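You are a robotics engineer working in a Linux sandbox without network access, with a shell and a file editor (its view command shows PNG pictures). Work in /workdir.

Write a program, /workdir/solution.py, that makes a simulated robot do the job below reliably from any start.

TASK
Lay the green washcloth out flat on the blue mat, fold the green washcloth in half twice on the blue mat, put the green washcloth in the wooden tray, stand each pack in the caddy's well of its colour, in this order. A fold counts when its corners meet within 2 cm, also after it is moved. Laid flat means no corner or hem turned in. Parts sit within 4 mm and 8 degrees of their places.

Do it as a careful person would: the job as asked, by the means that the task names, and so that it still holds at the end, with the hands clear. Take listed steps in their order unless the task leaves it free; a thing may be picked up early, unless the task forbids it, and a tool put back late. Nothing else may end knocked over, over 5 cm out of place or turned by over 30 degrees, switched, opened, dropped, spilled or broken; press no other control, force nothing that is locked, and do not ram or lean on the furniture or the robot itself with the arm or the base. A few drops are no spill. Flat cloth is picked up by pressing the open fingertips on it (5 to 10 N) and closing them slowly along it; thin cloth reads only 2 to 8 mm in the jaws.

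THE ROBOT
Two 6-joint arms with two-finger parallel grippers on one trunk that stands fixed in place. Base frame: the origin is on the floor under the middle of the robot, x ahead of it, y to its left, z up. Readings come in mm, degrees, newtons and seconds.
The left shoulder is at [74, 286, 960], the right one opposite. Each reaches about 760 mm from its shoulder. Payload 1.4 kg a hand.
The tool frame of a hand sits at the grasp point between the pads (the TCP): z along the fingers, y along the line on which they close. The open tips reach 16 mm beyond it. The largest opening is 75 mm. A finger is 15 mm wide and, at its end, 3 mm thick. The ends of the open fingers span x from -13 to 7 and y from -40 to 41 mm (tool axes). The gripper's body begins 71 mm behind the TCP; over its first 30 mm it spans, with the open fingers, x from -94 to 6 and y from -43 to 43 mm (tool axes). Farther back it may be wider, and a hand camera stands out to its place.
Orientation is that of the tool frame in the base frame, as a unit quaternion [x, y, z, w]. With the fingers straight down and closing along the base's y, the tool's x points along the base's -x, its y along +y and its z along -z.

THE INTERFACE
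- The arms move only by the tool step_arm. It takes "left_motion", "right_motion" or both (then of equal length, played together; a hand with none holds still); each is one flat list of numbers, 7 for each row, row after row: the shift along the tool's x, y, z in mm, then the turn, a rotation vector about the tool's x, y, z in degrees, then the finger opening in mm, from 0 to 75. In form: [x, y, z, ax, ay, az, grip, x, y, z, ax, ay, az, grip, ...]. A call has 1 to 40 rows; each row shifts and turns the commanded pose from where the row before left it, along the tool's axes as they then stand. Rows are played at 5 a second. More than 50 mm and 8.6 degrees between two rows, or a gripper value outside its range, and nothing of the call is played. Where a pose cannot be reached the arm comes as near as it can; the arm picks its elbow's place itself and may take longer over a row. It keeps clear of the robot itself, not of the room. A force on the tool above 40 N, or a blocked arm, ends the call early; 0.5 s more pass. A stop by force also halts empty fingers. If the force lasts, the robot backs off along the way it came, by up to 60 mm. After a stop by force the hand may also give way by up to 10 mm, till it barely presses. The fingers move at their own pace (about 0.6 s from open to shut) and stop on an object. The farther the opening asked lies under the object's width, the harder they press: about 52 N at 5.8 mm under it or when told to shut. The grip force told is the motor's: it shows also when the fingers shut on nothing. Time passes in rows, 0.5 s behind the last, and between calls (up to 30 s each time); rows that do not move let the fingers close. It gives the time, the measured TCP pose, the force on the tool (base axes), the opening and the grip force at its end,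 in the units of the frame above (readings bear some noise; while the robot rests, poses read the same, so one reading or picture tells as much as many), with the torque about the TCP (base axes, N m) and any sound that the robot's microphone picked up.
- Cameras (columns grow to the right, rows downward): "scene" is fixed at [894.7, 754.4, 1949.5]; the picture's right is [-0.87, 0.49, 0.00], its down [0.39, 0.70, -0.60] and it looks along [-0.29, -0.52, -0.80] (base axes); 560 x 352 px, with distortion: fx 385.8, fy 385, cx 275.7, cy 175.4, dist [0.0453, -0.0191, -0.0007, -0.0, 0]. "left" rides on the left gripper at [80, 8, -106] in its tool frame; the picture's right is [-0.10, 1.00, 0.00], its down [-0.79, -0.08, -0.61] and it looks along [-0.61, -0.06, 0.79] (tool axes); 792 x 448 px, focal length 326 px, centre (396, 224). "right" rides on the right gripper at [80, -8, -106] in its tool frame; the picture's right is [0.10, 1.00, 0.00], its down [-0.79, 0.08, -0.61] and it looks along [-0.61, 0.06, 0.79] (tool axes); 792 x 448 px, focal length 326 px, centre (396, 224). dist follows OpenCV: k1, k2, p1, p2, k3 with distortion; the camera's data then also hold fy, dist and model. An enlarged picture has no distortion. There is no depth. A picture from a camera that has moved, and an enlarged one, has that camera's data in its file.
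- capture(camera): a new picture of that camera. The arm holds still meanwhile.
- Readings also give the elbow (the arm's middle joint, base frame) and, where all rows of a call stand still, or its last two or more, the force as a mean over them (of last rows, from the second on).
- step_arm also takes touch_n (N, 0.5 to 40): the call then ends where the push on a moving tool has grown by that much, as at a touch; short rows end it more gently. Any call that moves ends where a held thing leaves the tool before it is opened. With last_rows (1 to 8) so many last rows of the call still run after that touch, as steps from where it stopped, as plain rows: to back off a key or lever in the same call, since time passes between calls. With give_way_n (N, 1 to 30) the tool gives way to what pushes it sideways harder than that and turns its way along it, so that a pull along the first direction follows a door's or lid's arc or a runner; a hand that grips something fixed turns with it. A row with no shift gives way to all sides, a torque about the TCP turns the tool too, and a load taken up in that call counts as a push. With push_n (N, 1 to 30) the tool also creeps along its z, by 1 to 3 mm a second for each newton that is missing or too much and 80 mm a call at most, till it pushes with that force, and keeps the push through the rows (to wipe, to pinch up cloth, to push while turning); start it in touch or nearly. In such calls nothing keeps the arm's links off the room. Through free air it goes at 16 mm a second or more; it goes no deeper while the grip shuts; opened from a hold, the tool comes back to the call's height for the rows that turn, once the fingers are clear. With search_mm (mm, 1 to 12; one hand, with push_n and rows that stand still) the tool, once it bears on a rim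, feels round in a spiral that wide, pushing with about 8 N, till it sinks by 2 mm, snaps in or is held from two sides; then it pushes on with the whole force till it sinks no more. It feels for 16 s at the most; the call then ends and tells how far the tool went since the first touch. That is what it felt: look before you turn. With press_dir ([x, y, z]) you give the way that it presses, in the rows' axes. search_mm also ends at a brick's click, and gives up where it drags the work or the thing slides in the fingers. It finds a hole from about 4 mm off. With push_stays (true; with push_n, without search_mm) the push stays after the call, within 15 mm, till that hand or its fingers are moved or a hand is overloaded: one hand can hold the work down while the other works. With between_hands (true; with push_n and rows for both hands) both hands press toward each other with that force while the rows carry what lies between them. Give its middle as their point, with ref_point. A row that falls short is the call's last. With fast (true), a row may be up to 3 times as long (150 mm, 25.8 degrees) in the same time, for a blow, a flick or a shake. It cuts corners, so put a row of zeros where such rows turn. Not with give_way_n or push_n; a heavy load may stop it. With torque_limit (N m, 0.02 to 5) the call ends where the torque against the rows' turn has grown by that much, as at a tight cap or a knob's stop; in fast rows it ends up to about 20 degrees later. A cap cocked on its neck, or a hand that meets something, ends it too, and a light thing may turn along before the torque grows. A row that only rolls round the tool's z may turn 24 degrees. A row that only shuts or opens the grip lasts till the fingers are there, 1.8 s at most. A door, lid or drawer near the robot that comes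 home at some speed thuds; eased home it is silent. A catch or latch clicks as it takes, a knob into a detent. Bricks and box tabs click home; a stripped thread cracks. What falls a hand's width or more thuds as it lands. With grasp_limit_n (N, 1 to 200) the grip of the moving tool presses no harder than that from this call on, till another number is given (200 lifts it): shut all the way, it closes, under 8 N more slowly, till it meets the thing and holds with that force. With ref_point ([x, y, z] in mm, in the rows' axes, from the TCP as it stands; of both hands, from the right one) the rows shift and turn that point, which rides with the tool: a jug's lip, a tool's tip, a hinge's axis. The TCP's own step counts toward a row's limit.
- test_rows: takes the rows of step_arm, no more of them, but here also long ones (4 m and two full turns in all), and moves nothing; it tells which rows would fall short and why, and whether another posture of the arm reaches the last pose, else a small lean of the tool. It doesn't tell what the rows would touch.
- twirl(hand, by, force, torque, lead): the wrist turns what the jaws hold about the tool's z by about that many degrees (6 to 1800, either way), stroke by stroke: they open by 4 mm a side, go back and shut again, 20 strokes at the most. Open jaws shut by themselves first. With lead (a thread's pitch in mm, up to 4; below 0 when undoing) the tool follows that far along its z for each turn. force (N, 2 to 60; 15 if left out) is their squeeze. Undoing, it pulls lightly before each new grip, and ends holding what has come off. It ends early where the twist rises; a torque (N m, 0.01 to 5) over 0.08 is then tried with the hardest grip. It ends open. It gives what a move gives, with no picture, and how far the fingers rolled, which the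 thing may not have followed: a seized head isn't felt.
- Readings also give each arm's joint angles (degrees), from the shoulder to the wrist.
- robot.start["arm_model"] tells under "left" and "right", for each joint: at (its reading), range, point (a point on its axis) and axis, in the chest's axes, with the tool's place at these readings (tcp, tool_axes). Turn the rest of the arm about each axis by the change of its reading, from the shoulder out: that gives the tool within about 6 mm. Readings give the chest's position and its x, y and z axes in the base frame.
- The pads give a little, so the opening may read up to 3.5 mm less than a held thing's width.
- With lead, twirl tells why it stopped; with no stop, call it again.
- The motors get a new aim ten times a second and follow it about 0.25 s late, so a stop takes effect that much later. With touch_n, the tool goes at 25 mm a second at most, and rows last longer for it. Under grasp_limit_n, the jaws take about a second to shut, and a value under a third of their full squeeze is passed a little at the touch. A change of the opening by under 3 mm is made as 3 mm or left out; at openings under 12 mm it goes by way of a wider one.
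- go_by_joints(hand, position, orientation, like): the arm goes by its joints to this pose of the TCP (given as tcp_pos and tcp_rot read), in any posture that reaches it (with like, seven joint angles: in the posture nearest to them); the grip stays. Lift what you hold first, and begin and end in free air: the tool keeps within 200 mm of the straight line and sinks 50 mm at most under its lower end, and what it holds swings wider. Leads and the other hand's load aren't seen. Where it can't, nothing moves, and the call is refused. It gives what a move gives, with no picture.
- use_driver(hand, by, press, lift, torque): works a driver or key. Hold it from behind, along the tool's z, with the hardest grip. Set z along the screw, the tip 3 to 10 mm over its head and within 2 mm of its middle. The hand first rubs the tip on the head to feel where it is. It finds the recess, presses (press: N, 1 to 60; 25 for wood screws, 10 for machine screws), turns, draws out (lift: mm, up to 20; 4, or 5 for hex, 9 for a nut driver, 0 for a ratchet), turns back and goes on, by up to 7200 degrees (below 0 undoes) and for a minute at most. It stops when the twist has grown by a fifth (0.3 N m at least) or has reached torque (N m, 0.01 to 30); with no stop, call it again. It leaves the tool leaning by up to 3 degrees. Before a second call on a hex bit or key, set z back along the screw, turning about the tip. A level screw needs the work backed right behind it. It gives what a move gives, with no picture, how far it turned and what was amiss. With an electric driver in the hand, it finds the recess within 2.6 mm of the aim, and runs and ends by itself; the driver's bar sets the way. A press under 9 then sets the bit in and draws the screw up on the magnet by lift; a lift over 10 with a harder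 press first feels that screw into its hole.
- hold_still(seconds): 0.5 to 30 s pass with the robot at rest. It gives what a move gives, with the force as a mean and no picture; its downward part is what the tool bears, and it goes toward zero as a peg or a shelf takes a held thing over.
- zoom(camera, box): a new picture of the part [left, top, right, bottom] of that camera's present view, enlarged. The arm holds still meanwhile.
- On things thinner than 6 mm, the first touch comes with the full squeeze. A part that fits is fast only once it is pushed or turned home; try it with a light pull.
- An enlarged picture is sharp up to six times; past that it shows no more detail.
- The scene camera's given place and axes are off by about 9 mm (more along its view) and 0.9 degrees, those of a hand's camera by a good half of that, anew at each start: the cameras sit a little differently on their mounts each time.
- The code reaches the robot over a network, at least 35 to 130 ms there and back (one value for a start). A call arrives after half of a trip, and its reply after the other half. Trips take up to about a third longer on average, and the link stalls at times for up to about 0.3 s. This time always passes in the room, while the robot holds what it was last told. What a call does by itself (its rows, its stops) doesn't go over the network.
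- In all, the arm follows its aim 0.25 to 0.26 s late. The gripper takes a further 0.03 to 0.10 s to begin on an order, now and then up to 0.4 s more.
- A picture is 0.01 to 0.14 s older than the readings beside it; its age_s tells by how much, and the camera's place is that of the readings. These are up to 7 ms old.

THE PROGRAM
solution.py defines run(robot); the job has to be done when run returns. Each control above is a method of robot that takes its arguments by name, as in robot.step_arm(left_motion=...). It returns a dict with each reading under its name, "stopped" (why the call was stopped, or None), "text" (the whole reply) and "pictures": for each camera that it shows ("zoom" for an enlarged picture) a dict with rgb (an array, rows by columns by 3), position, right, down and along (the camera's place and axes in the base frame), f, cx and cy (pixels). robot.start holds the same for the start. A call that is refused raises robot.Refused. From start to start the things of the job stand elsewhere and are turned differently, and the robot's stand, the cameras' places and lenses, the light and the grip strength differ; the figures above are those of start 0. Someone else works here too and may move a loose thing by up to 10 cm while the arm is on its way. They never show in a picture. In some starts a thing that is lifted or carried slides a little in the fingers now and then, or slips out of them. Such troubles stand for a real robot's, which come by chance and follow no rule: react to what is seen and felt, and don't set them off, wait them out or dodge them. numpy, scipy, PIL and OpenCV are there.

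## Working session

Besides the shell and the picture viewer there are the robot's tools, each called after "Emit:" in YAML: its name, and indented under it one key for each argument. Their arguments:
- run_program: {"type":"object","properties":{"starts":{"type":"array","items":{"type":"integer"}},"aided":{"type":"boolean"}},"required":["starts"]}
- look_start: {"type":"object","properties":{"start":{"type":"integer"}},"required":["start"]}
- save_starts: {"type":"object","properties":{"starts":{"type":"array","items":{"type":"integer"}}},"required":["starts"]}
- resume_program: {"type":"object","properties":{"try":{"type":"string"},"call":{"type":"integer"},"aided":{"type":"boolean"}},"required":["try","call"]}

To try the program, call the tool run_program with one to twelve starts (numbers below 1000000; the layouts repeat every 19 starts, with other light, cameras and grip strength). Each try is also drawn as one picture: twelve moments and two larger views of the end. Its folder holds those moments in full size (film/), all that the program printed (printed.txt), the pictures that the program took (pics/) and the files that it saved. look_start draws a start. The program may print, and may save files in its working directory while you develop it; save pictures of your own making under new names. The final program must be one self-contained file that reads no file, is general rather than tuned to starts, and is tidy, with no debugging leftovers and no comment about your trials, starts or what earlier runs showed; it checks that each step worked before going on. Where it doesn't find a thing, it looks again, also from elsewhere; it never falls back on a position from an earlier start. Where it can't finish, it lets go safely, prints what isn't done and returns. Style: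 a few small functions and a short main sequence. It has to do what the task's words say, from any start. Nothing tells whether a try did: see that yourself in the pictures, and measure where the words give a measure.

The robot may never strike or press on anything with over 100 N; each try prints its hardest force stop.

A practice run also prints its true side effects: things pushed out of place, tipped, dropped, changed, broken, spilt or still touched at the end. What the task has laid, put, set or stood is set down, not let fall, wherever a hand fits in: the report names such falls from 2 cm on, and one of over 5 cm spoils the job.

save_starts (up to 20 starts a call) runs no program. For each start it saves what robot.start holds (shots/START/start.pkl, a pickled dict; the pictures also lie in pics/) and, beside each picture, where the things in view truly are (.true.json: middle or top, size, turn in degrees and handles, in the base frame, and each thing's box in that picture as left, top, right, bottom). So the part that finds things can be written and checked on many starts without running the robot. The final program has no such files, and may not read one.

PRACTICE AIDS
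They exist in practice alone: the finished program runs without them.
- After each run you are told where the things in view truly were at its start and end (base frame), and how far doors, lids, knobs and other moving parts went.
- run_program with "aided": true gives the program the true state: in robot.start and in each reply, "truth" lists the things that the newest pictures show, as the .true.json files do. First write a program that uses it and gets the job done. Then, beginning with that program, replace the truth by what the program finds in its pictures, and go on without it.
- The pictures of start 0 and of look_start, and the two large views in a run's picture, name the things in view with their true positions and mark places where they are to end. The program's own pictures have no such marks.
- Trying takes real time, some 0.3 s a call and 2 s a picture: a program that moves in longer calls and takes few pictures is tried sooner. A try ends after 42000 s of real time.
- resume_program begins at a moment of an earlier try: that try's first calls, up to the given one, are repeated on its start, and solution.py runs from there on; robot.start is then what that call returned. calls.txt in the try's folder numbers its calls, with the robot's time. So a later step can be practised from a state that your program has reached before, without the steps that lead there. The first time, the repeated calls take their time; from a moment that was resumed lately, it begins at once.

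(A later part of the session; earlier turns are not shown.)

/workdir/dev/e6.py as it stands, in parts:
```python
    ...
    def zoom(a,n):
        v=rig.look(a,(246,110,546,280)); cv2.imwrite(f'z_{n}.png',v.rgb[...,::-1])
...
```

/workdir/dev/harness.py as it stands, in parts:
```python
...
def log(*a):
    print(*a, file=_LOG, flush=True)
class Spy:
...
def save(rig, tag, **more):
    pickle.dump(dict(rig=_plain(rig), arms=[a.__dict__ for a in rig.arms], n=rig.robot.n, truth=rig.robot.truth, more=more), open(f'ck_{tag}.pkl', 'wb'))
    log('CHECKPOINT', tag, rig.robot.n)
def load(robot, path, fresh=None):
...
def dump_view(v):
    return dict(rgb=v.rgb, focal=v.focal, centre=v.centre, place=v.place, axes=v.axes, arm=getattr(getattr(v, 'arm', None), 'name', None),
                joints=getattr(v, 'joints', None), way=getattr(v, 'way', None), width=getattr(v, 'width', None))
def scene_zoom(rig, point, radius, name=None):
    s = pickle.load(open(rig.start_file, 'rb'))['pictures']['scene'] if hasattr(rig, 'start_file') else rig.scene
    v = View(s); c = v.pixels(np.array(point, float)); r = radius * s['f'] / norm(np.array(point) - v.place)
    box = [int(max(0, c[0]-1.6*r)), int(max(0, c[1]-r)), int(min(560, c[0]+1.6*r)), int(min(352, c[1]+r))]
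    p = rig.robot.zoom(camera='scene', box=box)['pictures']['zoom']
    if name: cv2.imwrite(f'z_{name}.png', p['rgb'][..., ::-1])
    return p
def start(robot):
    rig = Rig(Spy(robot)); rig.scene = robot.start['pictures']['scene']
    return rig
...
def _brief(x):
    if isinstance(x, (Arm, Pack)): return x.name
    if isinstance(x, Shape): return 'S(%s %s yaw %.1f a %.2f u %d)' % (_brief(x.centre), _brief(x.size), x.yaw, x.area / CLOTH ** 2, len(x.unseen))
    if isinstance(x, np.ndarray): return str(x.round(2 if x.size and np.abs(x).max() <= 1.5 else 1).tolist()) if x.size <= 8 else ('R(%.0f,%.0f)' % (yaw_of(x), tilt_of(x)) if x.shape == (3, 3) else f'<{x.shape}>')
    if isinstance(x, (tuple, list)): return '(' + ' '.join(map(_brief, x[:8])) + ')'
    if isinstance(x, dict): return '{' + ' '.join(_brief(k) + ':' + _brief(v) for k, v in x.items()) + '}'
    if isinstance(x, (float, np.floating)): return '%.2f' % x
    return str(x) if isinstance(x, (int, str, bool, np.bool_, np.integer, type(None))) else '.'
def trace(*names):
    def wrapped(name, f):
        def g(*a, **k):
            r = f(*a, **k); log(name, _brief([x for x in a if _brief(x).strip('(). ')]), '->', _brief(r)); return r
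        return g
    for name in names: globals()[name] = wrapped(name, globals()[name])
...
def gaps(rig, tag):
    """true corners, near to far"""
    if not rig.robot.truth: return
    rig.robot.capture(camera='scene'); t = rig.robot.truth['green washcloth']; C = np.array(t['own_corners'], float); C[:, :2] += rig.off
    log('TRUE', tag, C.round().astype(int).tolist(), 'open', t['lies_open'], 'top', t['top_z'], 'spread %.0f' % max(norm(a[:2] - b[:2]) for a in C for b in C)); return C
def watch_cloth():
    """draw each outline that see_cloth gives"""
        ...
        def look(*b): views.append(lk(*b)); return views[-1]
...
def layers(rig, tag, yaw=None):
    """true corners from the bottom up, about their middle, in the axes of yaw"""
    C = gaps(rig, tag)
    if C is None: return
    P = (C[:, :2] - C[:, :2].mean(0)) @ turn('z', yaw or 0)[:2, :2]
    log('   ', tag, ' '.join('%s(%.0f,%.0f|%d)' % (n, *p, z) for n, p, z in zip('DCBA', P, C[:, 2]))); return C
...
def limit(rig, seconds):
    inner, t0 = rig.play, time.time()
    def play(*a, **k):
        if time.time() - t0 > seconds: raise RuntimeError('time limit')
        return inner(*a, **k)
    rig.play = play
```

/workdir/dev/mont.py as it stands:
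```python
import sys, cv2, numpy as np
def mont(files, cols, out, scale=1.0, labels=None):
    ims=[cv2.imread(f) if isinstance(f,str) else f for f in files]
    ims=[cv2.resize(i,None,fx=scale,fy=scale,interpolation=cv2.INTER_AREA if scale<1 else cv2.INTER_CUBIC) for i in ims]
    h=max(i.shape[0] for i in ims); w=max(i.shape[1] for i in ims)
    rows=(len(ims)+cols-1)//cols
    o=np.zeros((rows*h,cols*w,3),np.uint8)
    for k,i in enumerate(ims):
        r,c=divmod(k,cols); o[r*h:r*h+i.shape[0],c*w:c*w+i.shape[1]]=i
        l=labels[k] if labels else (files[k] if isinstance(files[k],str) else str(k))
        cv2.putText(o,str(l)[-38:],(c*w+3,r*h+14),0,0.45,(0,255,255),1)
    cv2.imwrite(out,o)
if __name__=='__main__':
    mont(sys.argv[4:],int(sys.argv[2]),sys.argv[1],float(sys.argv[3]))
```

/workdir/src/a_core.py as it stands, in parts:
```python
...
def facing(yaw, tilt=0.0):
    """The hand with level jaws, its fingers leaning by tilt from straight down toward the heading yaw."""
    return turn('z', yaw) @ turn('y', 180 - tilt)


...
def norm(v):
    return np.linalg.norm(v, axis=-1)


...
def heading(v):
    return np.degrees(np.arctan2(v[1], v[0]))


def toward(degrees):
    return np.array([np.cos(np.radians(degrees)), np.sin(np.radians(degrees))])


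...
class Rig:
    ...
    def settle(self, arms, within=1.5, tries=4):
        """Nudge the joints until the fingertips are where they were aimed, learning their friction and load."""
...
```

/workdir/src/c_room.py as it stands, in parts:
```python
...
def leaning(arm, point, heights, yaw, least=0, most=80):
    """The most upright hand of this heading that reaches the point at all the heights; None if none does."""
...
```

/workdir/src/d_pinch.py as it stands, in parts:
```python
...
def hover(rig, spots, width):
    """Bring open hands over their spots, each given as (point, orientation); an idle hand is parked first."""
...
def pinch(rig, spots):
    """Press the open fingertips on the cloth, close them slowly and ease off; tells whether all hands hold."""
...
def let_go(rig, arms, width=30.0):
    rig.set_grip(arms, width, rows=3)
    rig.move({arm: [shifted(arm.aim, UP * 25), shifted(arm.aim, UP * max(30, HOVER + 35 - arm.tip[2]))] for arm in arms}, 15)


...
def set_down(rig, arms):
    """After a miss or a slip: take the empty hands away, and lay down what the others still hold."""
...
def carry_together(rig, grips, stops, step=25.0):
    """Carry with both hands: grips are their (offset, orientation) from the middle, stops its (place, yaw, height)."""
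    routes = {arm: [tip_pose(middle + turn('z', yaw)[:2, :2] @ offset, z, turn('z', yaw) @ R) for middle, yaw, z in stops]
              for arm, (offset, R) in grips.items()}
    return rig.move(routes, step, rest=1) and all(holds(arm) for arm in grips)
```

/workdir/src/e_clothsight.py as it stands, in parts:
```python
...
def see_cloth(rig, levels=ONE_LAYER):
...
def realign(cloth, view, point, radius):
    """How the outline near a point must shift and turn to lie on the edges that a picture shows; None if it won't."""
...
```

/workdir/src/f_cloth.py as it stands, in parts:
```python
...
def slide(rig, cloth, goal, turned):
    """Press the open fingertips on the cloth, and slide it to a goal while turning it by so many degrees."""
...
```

```bash
cd /workdir && cat dev/harness.py dev/e19.py dev/e17.py
```

```text
# ---------------------------------------------------------------- dev harness
import pickle, time, traceback
np.set_printoptions(suppress=True, linewidth=220, precision=1)
_LOG = open('log.txt', 'w')
def log(*a):
    print(*a, file=_LOG, flush=True)
class Spy:
    def __init__(s, robot, n=0):
        s.r, s.n, s.start, s.Refused, s.truth, s.t0, s.clock, s.pics = robot, n, robot.start, robot.Refused, {}, time.time(), 0, []
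        s.note(robot.start)
    def note(s, rep):
        for t in rep.get('truth') or []: s.truth[t['name']] = t
        s.clock = rep.get('clock', s.clock)
    def __getattr__(s, name):
        f = getattr(s.r, name)
        def g(**k):
            s.n += 1; t = time.time(); rep = f(**k); s.note(rep)
            o = {a: b for a, b in k.items() if 'motion' not in a}
            hs = [a[:-7] for a in k if 'motion' in a]
            extra = [l for l in rep['text'].split('\n') if not l.startswith(('left_', 'right_', 'chest', 'clock', 'left joints allow', 'right joints allow', 'taken')) and 'times; it has' not in l]
            log(f'  #{s.n} t={s.clock} rt={time.time()-t:.1f} {name}', len(k[hs[0]+'_motion'])//7 if hs else '', o or '',
                *([f"{h[0]}:{rep[h+'_tcp_pos']} F{rep[h+'_force']} w{rep[h+'_gripper_width']}" for h in hs] if name == 'step_arm' else []), *extra)
            return rep
        return g
def _plain(o):
    return {k: v.__dict__ if isinstance(v, (Block, Shape)) else v for k, v in o.__dict__.items() if k not in ('robot', 'left', 'right', 'arms', 'reply', 'play', 'look')}
def save(rig, tag, **more):
    pickle.dump(dict(rig=_plain(rig), arms=[a.__dict__ for a in rig.arms], n=rig.robot.n, truth=rig.robot.truth, more=more), open(f'ck_{tag}.pkl', 'wb'))
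    log('CHECKPOINT', tag, rig.robot.n)
def load(robot, path, fresh=None):
    d = pickle.load(open(path, 'rb')); rig = Rig.__new__(Rig); rig.__dict__.update(d['rig'])
    rig.robot = Spy(robot, d['n']); rig.robot.truth = d['truth']
    rig.left, rig.right = rig.arms = Arm('left'), Arm('right')
    for a, s in zip(rig.arms, d['arms']): a.__dict__.update(s); a.errors = np.r_[a.errors, 0, 0][:17]; a.lag, a.droop = JOINT_LAG, np.zeros(6); a.lens = getattr(a, 'lens', None) or dict(f=326, cx=396, cy=224)
    if getattr(rig, 'wall', None) is None: rig.wall = Block([0, rig.mat[1] - 1540], 3000, (4000, 2000))
    elif isinstance(rig.wall, dict): w = rig.wall; rig.wall = Block([0, 0], 0); rig.wall.__dict__.update(w)
    if isinstance(getattr(rig, 'tray', None), dict): w = rig.tray; rig.tray = Shape.__new__(Shape); rig.tray.__dict__.update(w)
    if fresh:
        rig.robot.n = fresh
        for a in rig.arms: a.read(robot.start); a.forget_command(); a.stopped = True; a.grip = 0.0 if a.width < 15 else min(75.0, a.width)
    return rig, d['more']
def dump_view(v):
    return dict(rgb=v.rgb, focal=v.focal, centre=v.centre, place=v.place, axes=v.axes, arm=getattr(getattr(v, 'arm', None), 'name', None),
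                joints=getattr(v, 'joints', None), way=getattr(v, 'way', None), width=getattr(v, 'width', None))
def scene_zoom(rig, point, radius, name=None):
    s = pickle.load(open(rig.start_file, 'rb'))['pictures']['scene'] if hasattr(rig, 'start_file') else rig.scene
    v = View(s); c = v.pixels(np.array(point, float)); r = radius * s['f'] / norm(np.array(point) - v.place)
    box = [int(max(0, c[0]-1.6*r)), int(max(0, c[1]-r)), int(min(560, c[0]+1.6*r)), int(min(352, c[1]+r))]
    p = rig.robot.zoom(camera='scene', box=box)['pictures']['zoom']
    if name: cv2.imwrite(f'z_{name}.png', p['rgb'][..., ::-1])
    return p
def start(robot):
    rig = Rig(Spy(robot)); rig.scene = robot.start['pictures']['scene']
    return rig
def tilt_for(a, p, zs, yaw, least=0):
    for t in range(least, 90, 2):
        if all(a.reaches(tip_pose(p, z, facing(yaw, t))) for z in zs): return facing(yaw, t)
def cloth_truth(rig, tag=''):
    rig.robot.capture(camera='scene'); t = rig.robot.truth['green washcloth']
    log('CLOTH', tag, t['own_corners'], t['lies_open'], t['top_z']); return np.array(t['own_corners'])
def _brief(x):
    if isinstance(x, (Arm, Pack)): return x.name
    if isinstance(x, Shape): return 'S(%s %s yaw %.1f a %.2f u %d)' % (_brief(x.centre), _brief(x.size), x.yaw, x.area / CLOTH ** 2, len(x.unseen))
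    if isinstance(x, np.ndarray): return str(x.round(2 if x.size and np.abs(x).max() <= 1.5 else 1).tolist()) if x.size <= 8 else ('R(%.0f,%.0f)' % (yaw_of(x), tilt_of(x)) if x.shape == (3, 3) else f'<{x.shape}>')
    if isinstance(x, (tuple, list)): return '(' + ' '.join(map(_brief, x[:8])) + ')'
    if isinstance(x, dict): return '{' + ' '.join(_brief(k) + ':' + _brief(v) for k, v in x.items()) + '}'
    if isinstance(x, (float, np.floating)): return '%.2f' % x
    return str(x) if isinstance(x, (int, str, bool, np.bool_, np.integer, type(None))) else '.'
def trace(*names):
    def wrapped(name, f):
        def g(*a, **k):
            r = f(*a, **k); log(name, _brief([x for x in a if _brief(x).strip('(). ')]), '->', _brief(r)); return r
        return g
    for name in names: globals()[name] = wrapped(name, globals()[name])
def top_view(view, shape, centre=None, half=200, marks=(), scale=1.0, z=744):
    c = shape.centre if centre is None else centre
    g = level_grid(c - half, c + half, 1 / scale, z)[::-1, ::-1]; px = view.pixels(g).astype(np.float32)
    im = cv2.remap(view.rgb[..., ::-1].copy(), px[..., 0], px[..., 1], cv2.INTER_LINEAR)
    P = lambda p: tuple(int(round(v)) for v in ((c + half - p[:2]) * scale)[::-1])
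    if shape is not None:
        for p in shape.outline[::2]: cv2.circle(im, P(p), 0, (0, 0, 255), -1)
        for k, inw, b in shape.corners():
            p = shape.outline[k]; cv2.line(im, P(p), P(p + 22 * inw), (255, 255, 255), 1); cv2.putText(im, '%d' % b, P(p - 12 * inw), 0, .45, (0, 255, 255), 1)
    for m in marks: cv2.circle(im, P(np.array(m)), 3, (255, 0, 255), 1)
    return im

def gaps(rig, tag):
    """true corners, near to far"""
    if not rig.robot.truth: return
    rig.robot.capture(camera='scene'); t = rig.robot.truth['green washcloth']; C = np.array(t['own_corners'], float); C[:, :2] += rig.off
    log('TRUE', tag, C.round().astype(int).tolist(), 'open', t['lies_open'], 'top', t['top_z'], 'spread %.0f' % max(norm(a[:2] - b[:2]) for a in C for b in C)); return C
def watch_cloth():
    """draw each outline that see_cloth gives"""
    global see_cloth
    inner, count = see_cloth, [0]
    def seen(rig, *a, **k):
        views, lk = [], rig.look
        def look(*b): views.append(lk(*b)); return views[-1]
        rig.look = look
        try: sh = inner(rig, *a, **k)
        finally: del rig.look
        t = rig.robot.truth.get('green washcloth'); C = np.array(t['own_corners'])[:, :2] + rig.off if t else ()
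        count[0] += 1; cv2.imwrite('t_%02d.png' % count[0], top_view(views[0], sh, marks=C, z=sh.levels[-1], half=190 if sh.size.max() > 170 else 95, scale=1 if sh.size.max() > 170 else 2))
        log('SEE', count[0], _brief(sh), 'views', len(views), 'lack %.1f fill %.3f' % (max(norm(sh.outline - c).min() for c in sh.box), sh.area / sh.size.prod()), *([np.round(C).astype(int).tolist(), [c[2] for c in t['own_corners']], t['lies_open'], 'spread %.0f' % max(norm(a - b) for a in C for b in C)] if t else []))
        return sh
    see_cloth = seen
def layers(rig, tag, yaw=None):
    """true corners from the bottom up, about their middle, in the axes of yaw"""
    C = gaps(rig, tag)
    if C is None: return
    P = (C[:, :2] - C[:, :2].mean(0)) @ turn('z', yaw or 0)[:2, :2]
    log('   ', tag, ' '.join('%s(%.0f,%.0f|%d)' % (n, *p, z) for n, p, z in zip('DCBA', P, C[:, 2]))); return C
def job():
    import json, fcntl
    with open('/workdir/dev/queue.json', 'r+') as f:
        fcntl.flock(f, fcntl.LOCK_EX); q = json.load(f); f.seek(0); f.truncate(); json.dump(q[1:], f)
    log('JOB', q[0]); return q[0]
def limit(rig, seconds):
    inner, t0 = rig.play, time.time()
    def play(*a, **k):
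        if time.time() - t0 > seconds: raise RuntimeError('time limit')
        return inner(*a, **k)
    rig.play = play
watch_cloth(); trace('pinch','realign','slide')
def run(robot):
    rig,_=load(robot,'/workdir/runs/025_start12/ck_laid.pkl'); L,R=rig.arms; limit(rig,900)
    rig.scene=pickle.load(open('/workdir/shots/12/start.pkl','rb'))['pictures']['scene']
    try:
        cloth=see_cloth(rig)
        mv=rig.move; n=[0]
        def move(*a,**k):
            r=mv(*a,**k); n[0]+=1
            if n[0] in (4,5): scene_zoom(rig,at(cloth.centre,790),170,'f%d'%n[0])
            return r
        rig.move=move; o=fold_once(rig,cloth); del rig.move; layers(rig,'fold1'); strip=see_cloth(rig,TWO_LAYERS); save(rig,'fold1')
        arm=turn_strip(rig,strip,o); strip=see_cloth(rig,TWO_LAYERS); layers(rig,'turned',strip.yaw); save(rig,'turned')
        fold_again(rig,arm,strip); pad=see_cloth(rig,FOUR_LAYERS); layers(rig,'fold2',pad.yaw); save(rig,'fold2')
    except Exception:
        log(traceback.format_exc()); print('EXC')
watch_cloth(); trace('lay_by_hem','drag','pinch','realign','fold_once','fold_again','into_tray')
def run(robot):
    rig=start(robot)
    try:
        views=calibrate(rig); find_wall(rig,views); T=rig.robot.truth
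        rig.off=rig.mat[:2]-np.array(T['blue mat']['top'][:2]); see_tray(rig,views); log('MAT',rig.mat,'TRAY',_brief(rig.tray),T['wooden tray']['centre'][:2]+rig.off,T['wooden tray']['yaw']); save(rig,'cal')
        cloth=lay_flat(rig); save(rig,'laid')
        fold_once(rig,cloth); strip=see_cloth(rig,TWO_LAYERS); save(rig,'fold1')
        fold_again(rig,strip); pad=see_cloth(rig,FOUR_LAYERS); save(rig,'fold2')
        into_tray(rig,pad); pad=see_cloth(rig,FOUR_LAYERS); rig.swing({rig.left:parked(rig.left)}); print('done')
    except Exception:
        log(traceback.format_exc()); print('EXC')
```

```bash
cd /workdir && python dev/mont.py /tmp/m.png 3 0.7 runs/027_start12/z_f4.png runs/027_start12/z_f5.png runs/027_start12/t_02.png runs/027_start12/t_03.png runs/027_start12/t_04.png; ls runs/027_start12/pics | head -60
```

```text
092_left.json
092_left.png
093_scene.json
093_scene.png
095_left.json
095_left.png
097_left.json
097_left.png
101_right.json
101_right.png
109_zoom.json
109_zoom.png
110_right.json
110_right.png
112_zoom.json
112_zoom.png
116_scene.json
116_scene.png
117_scene.json
117_scene.png
119_left.json
119_left.png
121_left.json
121_left.png
129_scene.json
129_scene.png
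131_left.json
131_left.png
133_left.json
133_left.png
134_scene.json
134_scene.png
136_left.json
136_left.png
143_left.json
143_left.png
148_scene.json
148_scene.png
150_left.json
150_left.png
152_left.json
152_left.png
153_scene.json
153_scene.png
```

View /tmp/m.png

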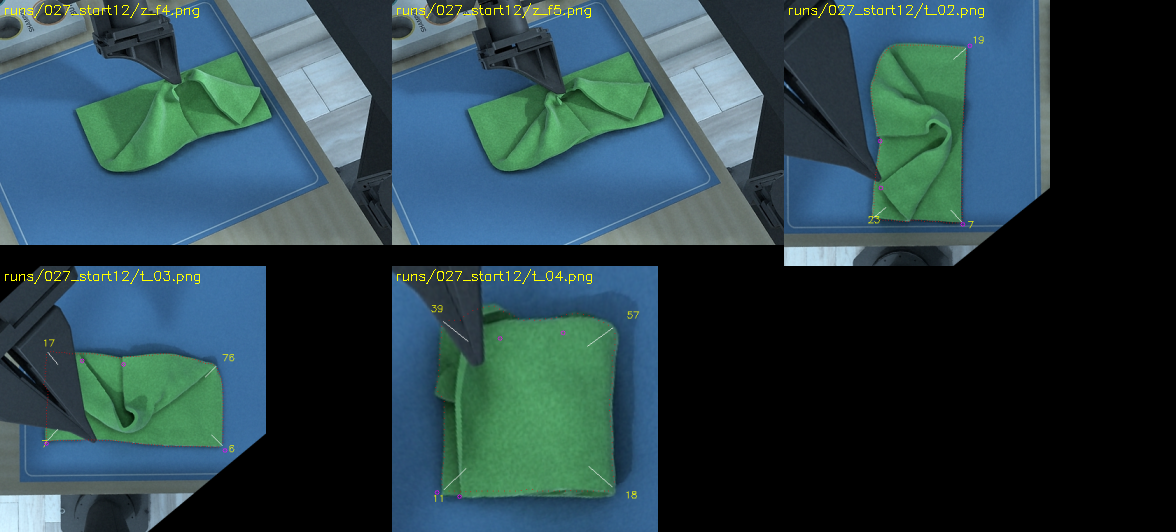

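```bash
cd /workdir
cat src/c_room.py src/c_sight.py; cat dev/build.sh; cat dev/lib.py
```

```text
# ---------------------------------------------------------------- keeping clear

class Block:
    """An upright box with rounded edges that stands on the table; a cylinder has no size, only a radius."""

    def __init__(self, centre, top, size=(0, 0), yaw=0.0, radius=0.0):
        self.centre, self.top, self.radius = np.array(centre[:2], float), top, radius
        self.size, self.yaw = np.array(size, float), yaw

    def distance(self, points):
        out = np.abs((points[..., :2] - self.centre) @ turn('z', self.yaw)[:2, :2]) - self.size / 2
        side = norm(np.maximum(out, 0)) + np.minimum(out.max(-1), 0) - self.radius
        above = points[..., 2] - self.top
        return np.where((side > 0) & (above > 0), np.hypot(side, above), np.maximum(side, above))


TRUNK = [Block((-338, 0), 855, (1000, 1200)), Block((60, 300), 1010, radius=48), Block((60, -300), 1010, radius=48)]


def box_points(xs, ys, zs, step=14):
    axes = [np.linspace(a, b, int(np.ceil(abs(b - a) / step)) + 1) for a, b in (xs, ys, zs)]
    return np.array(list(itertools.product(*axes)))


def hand_shape(width, shapes={}):
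    """Points of the fingers and of the rest of the hand, in the tool frame."""
    half = int(np.ceil(width / 2))
    if half not in shapes:
        finger = np.concatenate([box_points((back, 7), (half, half + thick), (z, z), 9) for z, back, thick in
                                 ((16, -7, 3), (5, -12, 4), (-8, -17, 7), (-22, -23, 11), (-36, -32, 15), (-50, -42, 19))])
        wide = max(45, half + 24)
        body = np.concatenate([box_points((-94, 7), (-wide, wide), (-62, -62)), box_points((-94, 7), (-wide, wide), (-90, -90), 25),
                               box_points((-78, -10), (-34, 34), (-200, -115), 34), box_points((-10, 76), (0, 0), (-122, -122)),
                               box_points((72, 102), (-22, 22), (-130, -98), 16)])
        shapes[half] = np.concatenate([finger, finger * [1, -1, 1]]), body
    return shapes[half]


def hand_points(pose, width):
    return [pose[0] + part @ pose[1].T for part in hand_shape(width)]


def clearance(pose, width, blocks):
    """The least distance from a hand to the blocks, and from all but its fingers to the table; none near the trunk."""
    fingers, body = hand_points(pose, width)
    points = np.concatenate([fingers, body])
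    needed = np.where((points - pose[0]) @ pose[1][:, 0] > 10, 6, 26)      # the camera may come closer
    if any((block.distance(points) < needed).any() for block in TRUNK):
        return -100.0
    return min([body[:, 2].min() - TABLE] + [block.distance(points).min() for block in blocks])


def hands_apart(a, b, width):
    first, second = (np.concatenate(hand_points(pose, width))[::2] for pose in (a, b))
    return np.sqrt(((first[:, None] - second) ** 2).sum(-1).min())


def tip_pose(point, z, R):
    """The pose that has the fingertips over a point, their lowest corner at the height z."""
    return at(point, z + 6.5 * abs(R[2, 0])) - R @ TIP, R


def leaning(arm, point, heights, yaw, least=0, most=80):
    """The most upright hand of this heading that reaches the point at all the heights; None if none does."""
    away = 1 if abs(wrap(yaw - arm.bearing(point))) <= 90 else -1
    for tilt in range(least, most + 1, 3):
        R = facing(yaw, away * tilt)
        if all(arm.reaches(tip_pose(point, z, R)) for z in heights):
            return R
    return None


def tilt_of(R):
    return np.degrees(np.arccos(np.clip(-R[2, 2], -1, 1)))


def yaw_of(R):
    return heading(R[:, 1]) - 90


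def hand_poses(arm, point, heights, yaw, blocks, width, slack=60, period=360):
    """Hand orientations that work at a point, as (cost, R): the nearer the heading and the more upright, the cheaper."""
    found = []
    for flip, off in itertools.product(range(0, 360, period), range(-slack, slack + 1, 15)):
        R = leaning(arm, point, heights, yaw + flip + off)
        if R is not None and all(clearance(tip_pose(point, z, R), width, blocks) > 9 for z in heights):
            roll = abs(wrap(yaw_of(R) - arm.bearing(point)))
            found.append((abs(off) + 0.6 * tilt_of(R) + 0.3 * max(0, roll - 60), R))
    return sorted(found, key=lambda item: item[0])


# ---------------------------------------------------------------- looking at the table

def covered_by(view, parts, margin):
    """The pixels within the hulls of sets of points."""
    mask = np.zeros(view.rgb.shape[:2], np.uint8)
    for part in parts:
        cv2.fillConvexPoly(mask, cv2.convexHull(np.clip(view.pixels(part), -9000, 9000).astype(np.int32)), 1)
    return morph(mask, cv2.MORPH_DILATE, 2 * margin + 1)


def hidden_by_hand(view):
    """The pixels that the camera's own hand may cover."""
    if not hasattr(view, 'arm'):
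        return np.zeros(view.rgb.shape[:2], bool)
    place, axes = view.arm.camera_mount(view.arm.errors)
    fingers, body = hand_shape(view.width)
    parts = (*np.split(fingers, 2), body[body[:, 2] > -95])
    return covered_by(view, [view.place + (part - place) @ axes @ view.axes.T for part in parts], 6)


def votes(views, is_thing, grid):
    """For each point, how many pictures show the thing there and how many show the point at all."""
    shown = [seen_on(view, ~hidden_by_hand(view), grid) for view in views]
    return sum(s & seen_on(view, is_thing(view), grid) for s, view in zip(shown, views)) + 0, sum(shown) + 0


def find_wall(rig, views):
    """The pale blue wall on the robot's right stands where the table's warm colour ends."""
    grid = level_grid(rig.mat[:2] + [-120, -800], rig.mat[:2] + [300, -200], 4.0, TABLE)
    warmth = []
    for view in views:
        red, blue = (sample(view.rgb[..., k], view.pixels(grid)) + 1 for k in (0, 2))
        warmth.append(np.ma.array(np.log(red / blue), mask=~seen_on(view, ~hidden_by_hand(view), grid)))
    profile = np.ma.median(np.ma.concatenate(warmth), 0)
    cool, warm = np.percentile(profile.compressed(), [15, 85])
    gain = np.cumsum((profile - 0.65 * cool - 0.35 * warm).filled(0))
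    rig.wall = Block([0, grid[0, gain.argmin(), 1] - 1000], 3000, (4000, 2000))


def viewpoint(rig, arm, point, yaw, distance):
    """A steep view of a point from a heading, with the point clear of the fingers; None if out of reach."""
    for tilt, nearer in itertools.product((0, 5, -5, 10, -10, 15, -15, 20, -20, 25, 30, 35), (1, 0.88)):
        R = facing(yaw, tilt)
        pose = point - facing(yaw, tilt + 22)[:, 2] * distance * nearer - R @ arm.mount[0], R
        if (arm.reaches(pose, 5) and pose[0][0] > 190 and pose[0][2] > 900 and arm.side * pose[0][1] > -60
                and clearance(pose, 0, [rig.wall]) > 40):
            return pose
    return None


def viewpoints(rig, arm, point, count, distance):
    """Views of a point from headings that lie far apart, the nearest to the hand first."""
    found = [viewpoint(rig, arm, point, arm.bearing(point) + off, distance) for off in range(-75, 76, 15)]
    found = [pose for pose in found if pose]
    found = [pose for pose in found if tilt_of(pose[1]) < min(tilt_of(R) for _, R in found) + 16]
    picks = np.linspace(0, len(found) - 1, count) if count > 1 else [(len(found) - 1) / 2]
    found = [found[k] for k in np.unique(np.round(picks).astype(int))] if found else []
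    turns = [norm(arm.readings_for(pose) - arm.joints) for pose in found]
    return found[::-1] if turns and turns[-1] < turns[0] else found


def survey(rig, arm, point, count=2, distance=470.0):
    views, arm.grip = [], 0.0
    for pose in viewpoints(rig, arm, point, count, distance):
        rig.swing({arm: pose})
        views.append(rig.look(arm))
    return views


def close_look(rig, arm, points):
    """An enlarged picture that holds the points, or the plain one where they fill it."""
    view = View({'rgb': np.zeros((*PICTURE[::-1], 3), np.uint8), **arm.lens}, arm.camera_pose(arm.pose))
    pixels = view.pixels(points)
    low, high = pixels.min(0), pixels.max(0)
    size = PICTURE * np.clip(((high - low) / PICTURE).max(), 1 / 6, 1)
    corner = np.clip((low + high - size) / 2, 0, PICTURE - size)
    return rig.look(arm, None if size[0] > 0.7 * PICTURE[0] else [*corner, *(corner + size)])


def climb(score, start, steps, rounds=4):
    """The parameters near the start that score best, by ever finer grids; score takes rows of parameters."""
    pattern = np.array(list(itertools.product((0, -1, 1, -2, 2)[:5 if len(start) < 4 else 3], repeat=len(start))))
    best, steps = np.array(start, float), np.array(steps, float)
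    for _ in range(rounds):
        scores = score(best + pattern * steps)
        best, steps = best + pattern[scores.argmax()] * steps, steps * (0.5 if len(start) < 4 else 0.7)
    return best, scores.max()


#!/bin/bash
# usage: dev/build.sh experiment.py  -> solution.py
cd /workdir; cat $(ls src/[a-y]_*.py) dev/harness.py "$1" > solution.py; python3 -m py_compile solution.py && echo built
import json,glob,pickle,os,sys
exec(''.join(open(f).read() for f in sorted(glob.glob('/workdir/src/[a-y]_*.py'))))
sys.path.insert(0,'/workdir/dev')
from mont import mont
np.set_printoptions(suppress=True,linewidth=220,precision=1)
def pic(path):
    d=json.load(open(path[:-4]+'.json')); d['rgb']=cv2.imread(path)[...,::-1].copy(); return d
def undump(d,arms=None):
    v=View(dict(rgb=d['rgb'],f=d['focal'][0],cx=d['centre'][0]+.5,cy=d['centre'][1]+.5),(d['place'],d['axes']))
    v.joints,v.way,v.width=d['joints'],d['way'],d['width']; v.arm=arms[d['arm']] if arms else Arm(d['arm'] or 'left'); return v
def arms_of(ck):
    d=pickle.load(open(ck,'rb')); A={}
    for s in d['arms']: a=Arm(s['name']); a.errors=np.r_[s['errors'],0,0][:17]; a.lens=s.get('lens'); A[a.name]=a
    return A,d
def run_view(path,arm,width=0):
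    """a View with the calibrated pose, from a picture saved by a run"""
    d=pic(path); v=View(d); R=v.axes@arm.mount[1].T; U,_,W=np.linalg.svd(R); R=U@W
    q=arm.inverse((v.place-R@arm.mount[0],R)); v.place,v.axes=arm.camera_pose(arm.true_pose(q,0,arm.errors)); v.arm,v.joints,v.way,v.width=arm,q,np.zeros(6),width
    return v
exec(open('/workdir/dev/draw.py').read())
```

```bash
cd /workdir && cat > dev/e20.py <<'E'
watch_cloth(); trace('pinch','realign')
def fold_once(rig, cloth, zoom):
    yaw, spots = cloth.yaw, {}
    ahead, left = toward(yaw), toward(yaw + 90)
    corners = dict(zip(rig.arms, cloth.box[[3, 0]]))
    for arm, corner in corners.items():
        point = corner + CORNER_INSET * toward(yaw - 45 * arm.side)
        spots[arm] = point, leaning(arm, point, PINCH_HEIGHTS, yaw - 15 * arm.side)
    hover(rig, spots, 50)
    for arm, (point, R) in spots.items():
        fit = realign(cloth, rig.look(arm), corners[arm], 70)
        spots[arm] = point + fit[:2], R
    if not pinch(rig, spots):
        return set_down(rig, rig.arms)
    middle = (spots[rig.left][0] + spots[rig.right][0]) / 2
    span = norm(spots[rig.left][0] - spots[rig.right][0]) - 2
    log('span', span, middle)
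    grips = {arm: (np.array([0, arm.side * span / 2]), facing(-15 * arm.side)) for arm in rig.arms}
    go = lambda *stops: carry_together(rig, grips, [(middle + ahead * out, yaw, TABLE + up) for out, up in stops])
    go((10, 120), (-10, 275)); zoom('a')
    go((-5, 245), (45, 200), (105, 140)); zoom('b')
    go((110, 110), (80, 75), (45, 45)); zoom('c')
    views = {arm: rig.look(arm) for arm in rig.arms}
    C = gaps(rig, 'before')
    fits = [realign(cloth, views[arm], corners[arm], 45) for arm in rig.arms]
    pickle.dump([dump_view(v) for v in views.values()], open('v_land.pkl', 'wb'))
    ends = {arm: spots[arm][0] + (fit[:2] if fit is not None else 0) for arm, fit in zip(rig.arms, fits)}
    log('ends', _brief(ends))
    mid = (ends[rig.left] + ends[rig.right]) / 2; turned = heading(ends[rig.left] - ends[rig.right]) - 90
    carry_together(rig, grips, [(mid + ahead * 12, turned, TABLE + 26), (mid, turned, TABLE + 14)]); rig.settle(rig.arms, 1.5, 1); zoom('d')
    for arm in rig.arms: rig.look(arm)
    gaps(rig, 'held'); log('tips', rig.left.tip, rig.right.tip)
    let_go(rig, rig.arms)
def run(robot):
    rig,_=load(robot,'/workdir/runs/025_start12/ck_laid.pkl'); L,R=rig.arms; limit(rig,900)
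    rig.scene=pickle.load(open('/workdir/shots/12/start.pkl','rb'))['pictures']['scene']
    try:
        cloth=see_cloth(rig)
        fold_once(rig,cloth,lambda n: scene_zoom(rig,at(cloth.centre-[60,0],830),220,n)); layers(rig,'fold1'); strip=see_cloth(rig,TWO_LAYERS); save(rig,'fold1')
    except Exception:
        log(traceback.format_exc()); print('EXC')
E
dev/build.sh dev/e20.py
```

```text
built
```

Emit:
resume_program:
  try: "runs/025_start12"
  call: 72
  aided: true

```text
start 12: the program ran to its end; ended at 189 s after 38 calls; force stops 0; side effects: none; picture: runs/028_start12/film.png
truly, at the start (base frame, mm): green washcloth middle [384.0, 308.0, 757.0], its own corners [[472.0, 336.0, 752.0], [465.0, 249.0, 743.0], [446.0, 216.0, 756.0], [267.0, 372.0, 749.0]], 40% lying open; blue mat top [478.0, -50.0, 741.0], turned -90.0 degrees; towel basket top [685.0, 274.0, 745.0], turned -113.0 degrees; baby shampoo bottle middle [338.0, -337.0, 795.0], turned -120.0 degrees; hair rinse bottle middle [298.0, -413.0, 790.0], turned 119.0 degrees; curl spray can middle [398.0, -412.0, 792.0], turned -117.0 degrees; hair butter jar middle [367.0, -525.0, 767.0], turned 151.0 degrees; scalp oil bottle middle [333.0, -276.0, 775.0], turned 106.0 degrees; hair foam bottle middle [527.0, -518.0, 782.0], turned 109.0 degrees; white hair wash caddy middle [538.0, -360.0, 755.0], turned -90.0 degrees
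truly, at the end (base frame, mm): green washcloth middle [382.0, -6.0, 747.0], its own corners [[285.0, 113.0, 748.0], [381.0, 131.0, 745.0], [350.0, -126.0, 744.0], [290.0, -137.0, 744.0]], 63% lying open; blue mat top [478.0, -50.0, 741.0], turned -90.0 degrees; towel basket top [685.0, 274.0, 745.0], turned -113.0 degrees; baby shampoo bottle middle [338.0, -337.0, 795.0], turned -120.0 degrees; hair rinse bottle middle [298.0, -413.0, 790.0], turned 119.0 degrees; curl spray can middle [398.0, -412.0, 792.0], turned -117.0 degrees; hair butter jar middle [367.0, -525.0, 767.0], turned 151.0 degrees; scalp oil bottle middle [333.0, -276.0, 775.0], turned 106.0 degrees; hair foam bottle middle [527.0, -518.0, 782.0], turned 109.0 degrees; white hair wash caddy middle [538.0, -360.0, 755.0], turned -90.0 degrees
```

```bash
cd /workdir && cut -c1-200 runs/028_start12/log.txt | tail -52; ls runs/028_start12/pics/*left.png runs/028_start12/pics/*right.png; cd runs/028_start12; python ../../dev/mont.py /tmp/m.png 3 0.7 z_a.png z_b.png z_c.png z_d.png t_02.png
```

```text
  #74 t=141.8 rt=1.0 step_arm 3  l:[304.5, 28.5, 983.6] F[-0.6, -0.2, -0.8] w0.0 r:[295.1, -382.0, 1000.1] F[-0.8, -0.5, -0.1] w30.1
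  #75 t=141.8 rt=0.5 capture  {'camera': 'left'}
  #76 t=144.4 rt=1.6 step_arm 5  l:[304.6, 28.1, 983.5] F[0.0, -0.5, 0.7] w74.9
  #77 t=144.4 rt=0.5 capture  {'camera': 'left'}
SEE 1 S([414.2, -7.0] [263.7, 253.9] yaw -2.4 a 0.99 u 0) views 2 lack 8.4 fill 0.957 [[289, 122], [543, 114], [537, -144], [282, -130]] [747.0, 746.0, 744.0, 744.0] 0.98 spread 364
  #78 t=148.3 rt=2.6 step_arm 15  l:[297.2, 118.5, 832.0] F[-1.0, 0.0, 0.6] w50.0 r:[287.9, -107.2, 830.9] F[-0.5, -0.2, 0.0] w50.0
  #79 t=148.3 rt=0.7 capture  {'camera': 'left'}
realign (S([414.2, -7.0] [263.7, 253.9] yaw -2.4 a 0.99 u 0) [287.7, 125.3] 70) -> [4.8, -3.7, -0.6]
  #80 t=148.3 rt=0.6 capture  {'camera': 'right'}
realign (S([414.2, -7.0] [263.7, 253.9] yaw -2.4 a 0.99 u 0) [277.2, -128.4] 70) -> [1.31, 1.31, -0.12]
  #81 t=150.2 rt=1.2 step_arm 5  l:[300.3, 114.1, 785.5] F[-0.3, -0.1, -0.4] w50.0 r:[288.1, -106.3, 785.0] F[1.0, 1.0, 0.4] w50.0
  #82 t=151.7 rt=1.0 step_arm 4  l:[306.0, 110.3, 786.0] F[0.8, -0.1, -0.1] w50.0
  #83 t=153.3 rt=3.7 step_arm 5  l:[303.5, 111.2, 760.4] F[0.6, 1.1, 5.7] w50.0 r:[285.9, -105.8, 759.6] F[0.1, -2.0, 6.3] w50.0
  #84 t=157.3 rt=20.7 step_arm 13  l:[301.9, 98.1, 761.5] F[-0.4, -0.8, 1.4] w11.2 r:[284.9, -90.5, 760.8] F[0.0, 0.2, 0.5] w11.5 stopped in row 9 (left hand): the held thing left the tool; the comman
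  #85 t=159.1 rt=14.3 step_arm 3  l:[311.5, 98.5, 773.6] F[-0.3, -3.3, -0.5] w5.2 r:[297.2, -92.5, 774.5] F[0.1, 3.2, -1.3] w4.5
pinch ({left:([307.4, 105.4] R(-17,0)) right:([294.7, -112.2] R(13,0))}) -> True
span 215.96544219451593 [301.1  -3.4]
  #86 t=162.4 rt=22.0 step_arm 13  l:[294.1, 101.2, 1031.3] F[-0.2, -2.3, -0.3] w5.2 r:[283.8, -94.7, 1033.7] F[0.3, 2.0, -0.9] w4.5
  #87 t=162.4 rt=1.3 zoom  {'camera': 'scene', 'box': [172, 87, 362, 206]}
  #88 t=165.2 rt=18.2 step_arm 10  l:[414.0, 93.3, 897.2] F[-1.1, -1.8, -0.4] w5.2 r:[403.7, -101.2, 899.2] F[-2.4, 1.4, -1.2] w4.5
  #89 t=165.2 rt=1.4 zoom  {'camera': 'scene', 'box': [172, 87, 362, 206]}
  #90 t=167.3 rt=13.3 step_arm 7  l:[352.2, 94.2, 804.1] F[1.9, -3.2, -0.1] w5.2 r:[341.9, -97.1, 803.2] F[2.5, 2.5, -2.1] w4.5
  #91 t=167.3 rt=1.5 zoom  {'camera': 'scene', 'box': [172, 87, 362, 206]}
  #92 t=167.3 rt=1.6 capture  {'camera': 'left'}
  #93 t=167.3 rt=1.6 capture  {'camera': 'right'}
  #94 t=167.3 rt=1.3 capture  {'camera': 'scene'}
TRUE before [[337, 94, 794], [383, 131, 745], [359, -126, 744], [335, -105, 789]] open 0.47 top 805.0 spread 258
realign (S([414.2, -7.0] [263.7, 253.9] yaw -2.4 a 0.99 u 0) [287.7, 125.3] 45) -> None
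realign (S([414.2, -7.0] [263.7, 253.9] yaw -2.4 a 0.99 u 0) [277.2, -128.4] 45) -> None
ends {left:[307.4, 105.4] right:[294.7, -112.2]}
  #95 t=169.3 rt=10.6 step_arm 4  l:[311.2, 95.6, 773.4] F[0.7, -2.9, -0.5] w5.2 r:[294.2, -93.9, 770.7] F[1.1, 2.3, 0.5] w4.5
  #96 t=170.7 rt=10.4 step_arm 4  l:[308.2, 97.9, 771.5] F[-1.0, -4.0, -0.2] w5.2 r:[293.3, -93.9, 771.8] F[-1.0, 2.3, 0.3] w4.5
  #97 t=170.7 rt=1.2 zoom  {'camera': 'scene', 'box': [172, 87, 362, 206]}
  #98 t=170.7 rt=1.5 capture  {'camera': 'left'}
  #99 t=170.7 rt=1.6 capture  {'camera': 'right'}
  #100 t=170.7 rt=1.7 capture  {'camera': 'scene'}
TRUE held [[293, 98, 762], [381, 131, 745], [350, -126, 744], [288, -102, 758]] open 0.57 top 773.0 spread 259
tips [312.3  89.9 753.9] [298.1 -99.3 753.3]
  #101 t=178.3 rt=32.4 step_arm 5  l:[304.8, 113.3, 772.1] F[1.0, -1.0, 0.4] w30.1 r:[289.3, -107.4, 772.6] F[-0.4, 0.3, -0.4] w30.4
  #102 t=180.3 rt=5.2 step_arm 7  l:[308.0, 115.2, 866.2] F[-0.6, 0.7, -0.6] w30.1 r:[292.1, -109.1, 868.6] F[-0.3, -0.1, -0.2] w30.4
  #103 t=180.3 rt=1.1 capture  {'camera': 'scene'}
TRUE fold1 [[285, 113, 748], [381, 131, 745], [350, -126, 744], [290, -137, 744]] open 0.63 top 759.0 spread 283
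    fold1 D(-42,118|748) C(54,136|745) B(24,-121|744) A(-36,-132|744)
  #104 t=180.3 rt=0.6 capture  {'camera': 'scene'}
  #105 t=181.5 rt=0.8 go_by_joints  {'hand': 'left', 'position': [310.8996132128854, 113.87935266925554, 872.5949185023311], 'orientation': [0.1450518484456563, 0.9893116512091487, 0.00631832182481322
  #106 t=182.3 rt=0.8 go_by_joints  {'hand': 'right', 'position': [295.87961968750875, -106.43507822468605, 874.5149149166939], 'orientation': [-0.11734094399975091, 0.9925830013920498, 0.018293175917
  #107 t=186.2 rt=3.3 step_arm 16  l:[308.6, 59.5, 939.6] F[0.7, -1.1, 0.0] w0.0 r:[297.7, -383.7, 1004.8] F[-0.5, 0.6, 0.3] w30.4
  #108 t=186.2 rt=0.8 capture  {'camera': 'left'}
  #109 t=188.7 rt=2.0 step_arm 5  l:[308.1, 58.7, 939.5] F[0.3, 0.2, -0.6] w74.9
  #110 t=188.7 rt=0.6 capture  {'camera': 'left'}
SEE 2 S([373.5, -3.6] [173.0, 270.1] yaw 0.1 a 0.64 u 0) views 2 lack 18.2 fill 0.880 [[285, 113], [381, 131], [350, -126], [290, -137]] [748.0, 745.0, 744.0, 744.0] 0.63 spread 283
CHECKPOINT fold1 110
runs/028_start12/pics/092_left.png
runs/028_start12/pics/095_left.png
runs/028_start12/pics/097_left.png
runs/028_start12/pics/100_left.png
runs/028_start12/pics/101_right.png
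runs/028_start12/pics/115_left.png
runs/028_start12/pics/116_right.png
runs/028_start12/pics/121_left.png
runs/028_start12/pics/122_right.png
runs/028_start12/pics/132_left.png
runs/028_start12/pics/134_left.png
```

View /tmp/m.png

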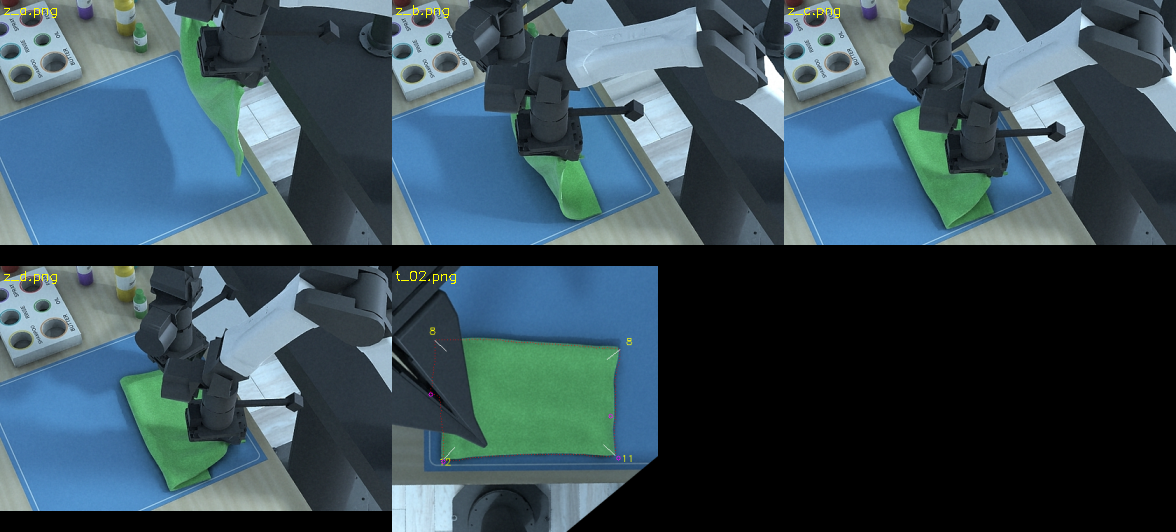

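```bash
cd /workdir/runs/028_start12; python ../../dev/mont.py /tmp/m.png 2 0.8 pics/100_left.png pics/101_right.png pics/115_left.png pics/116_right.png pics/121_left.png pics/122_right.png
```

```text
(no output)
```

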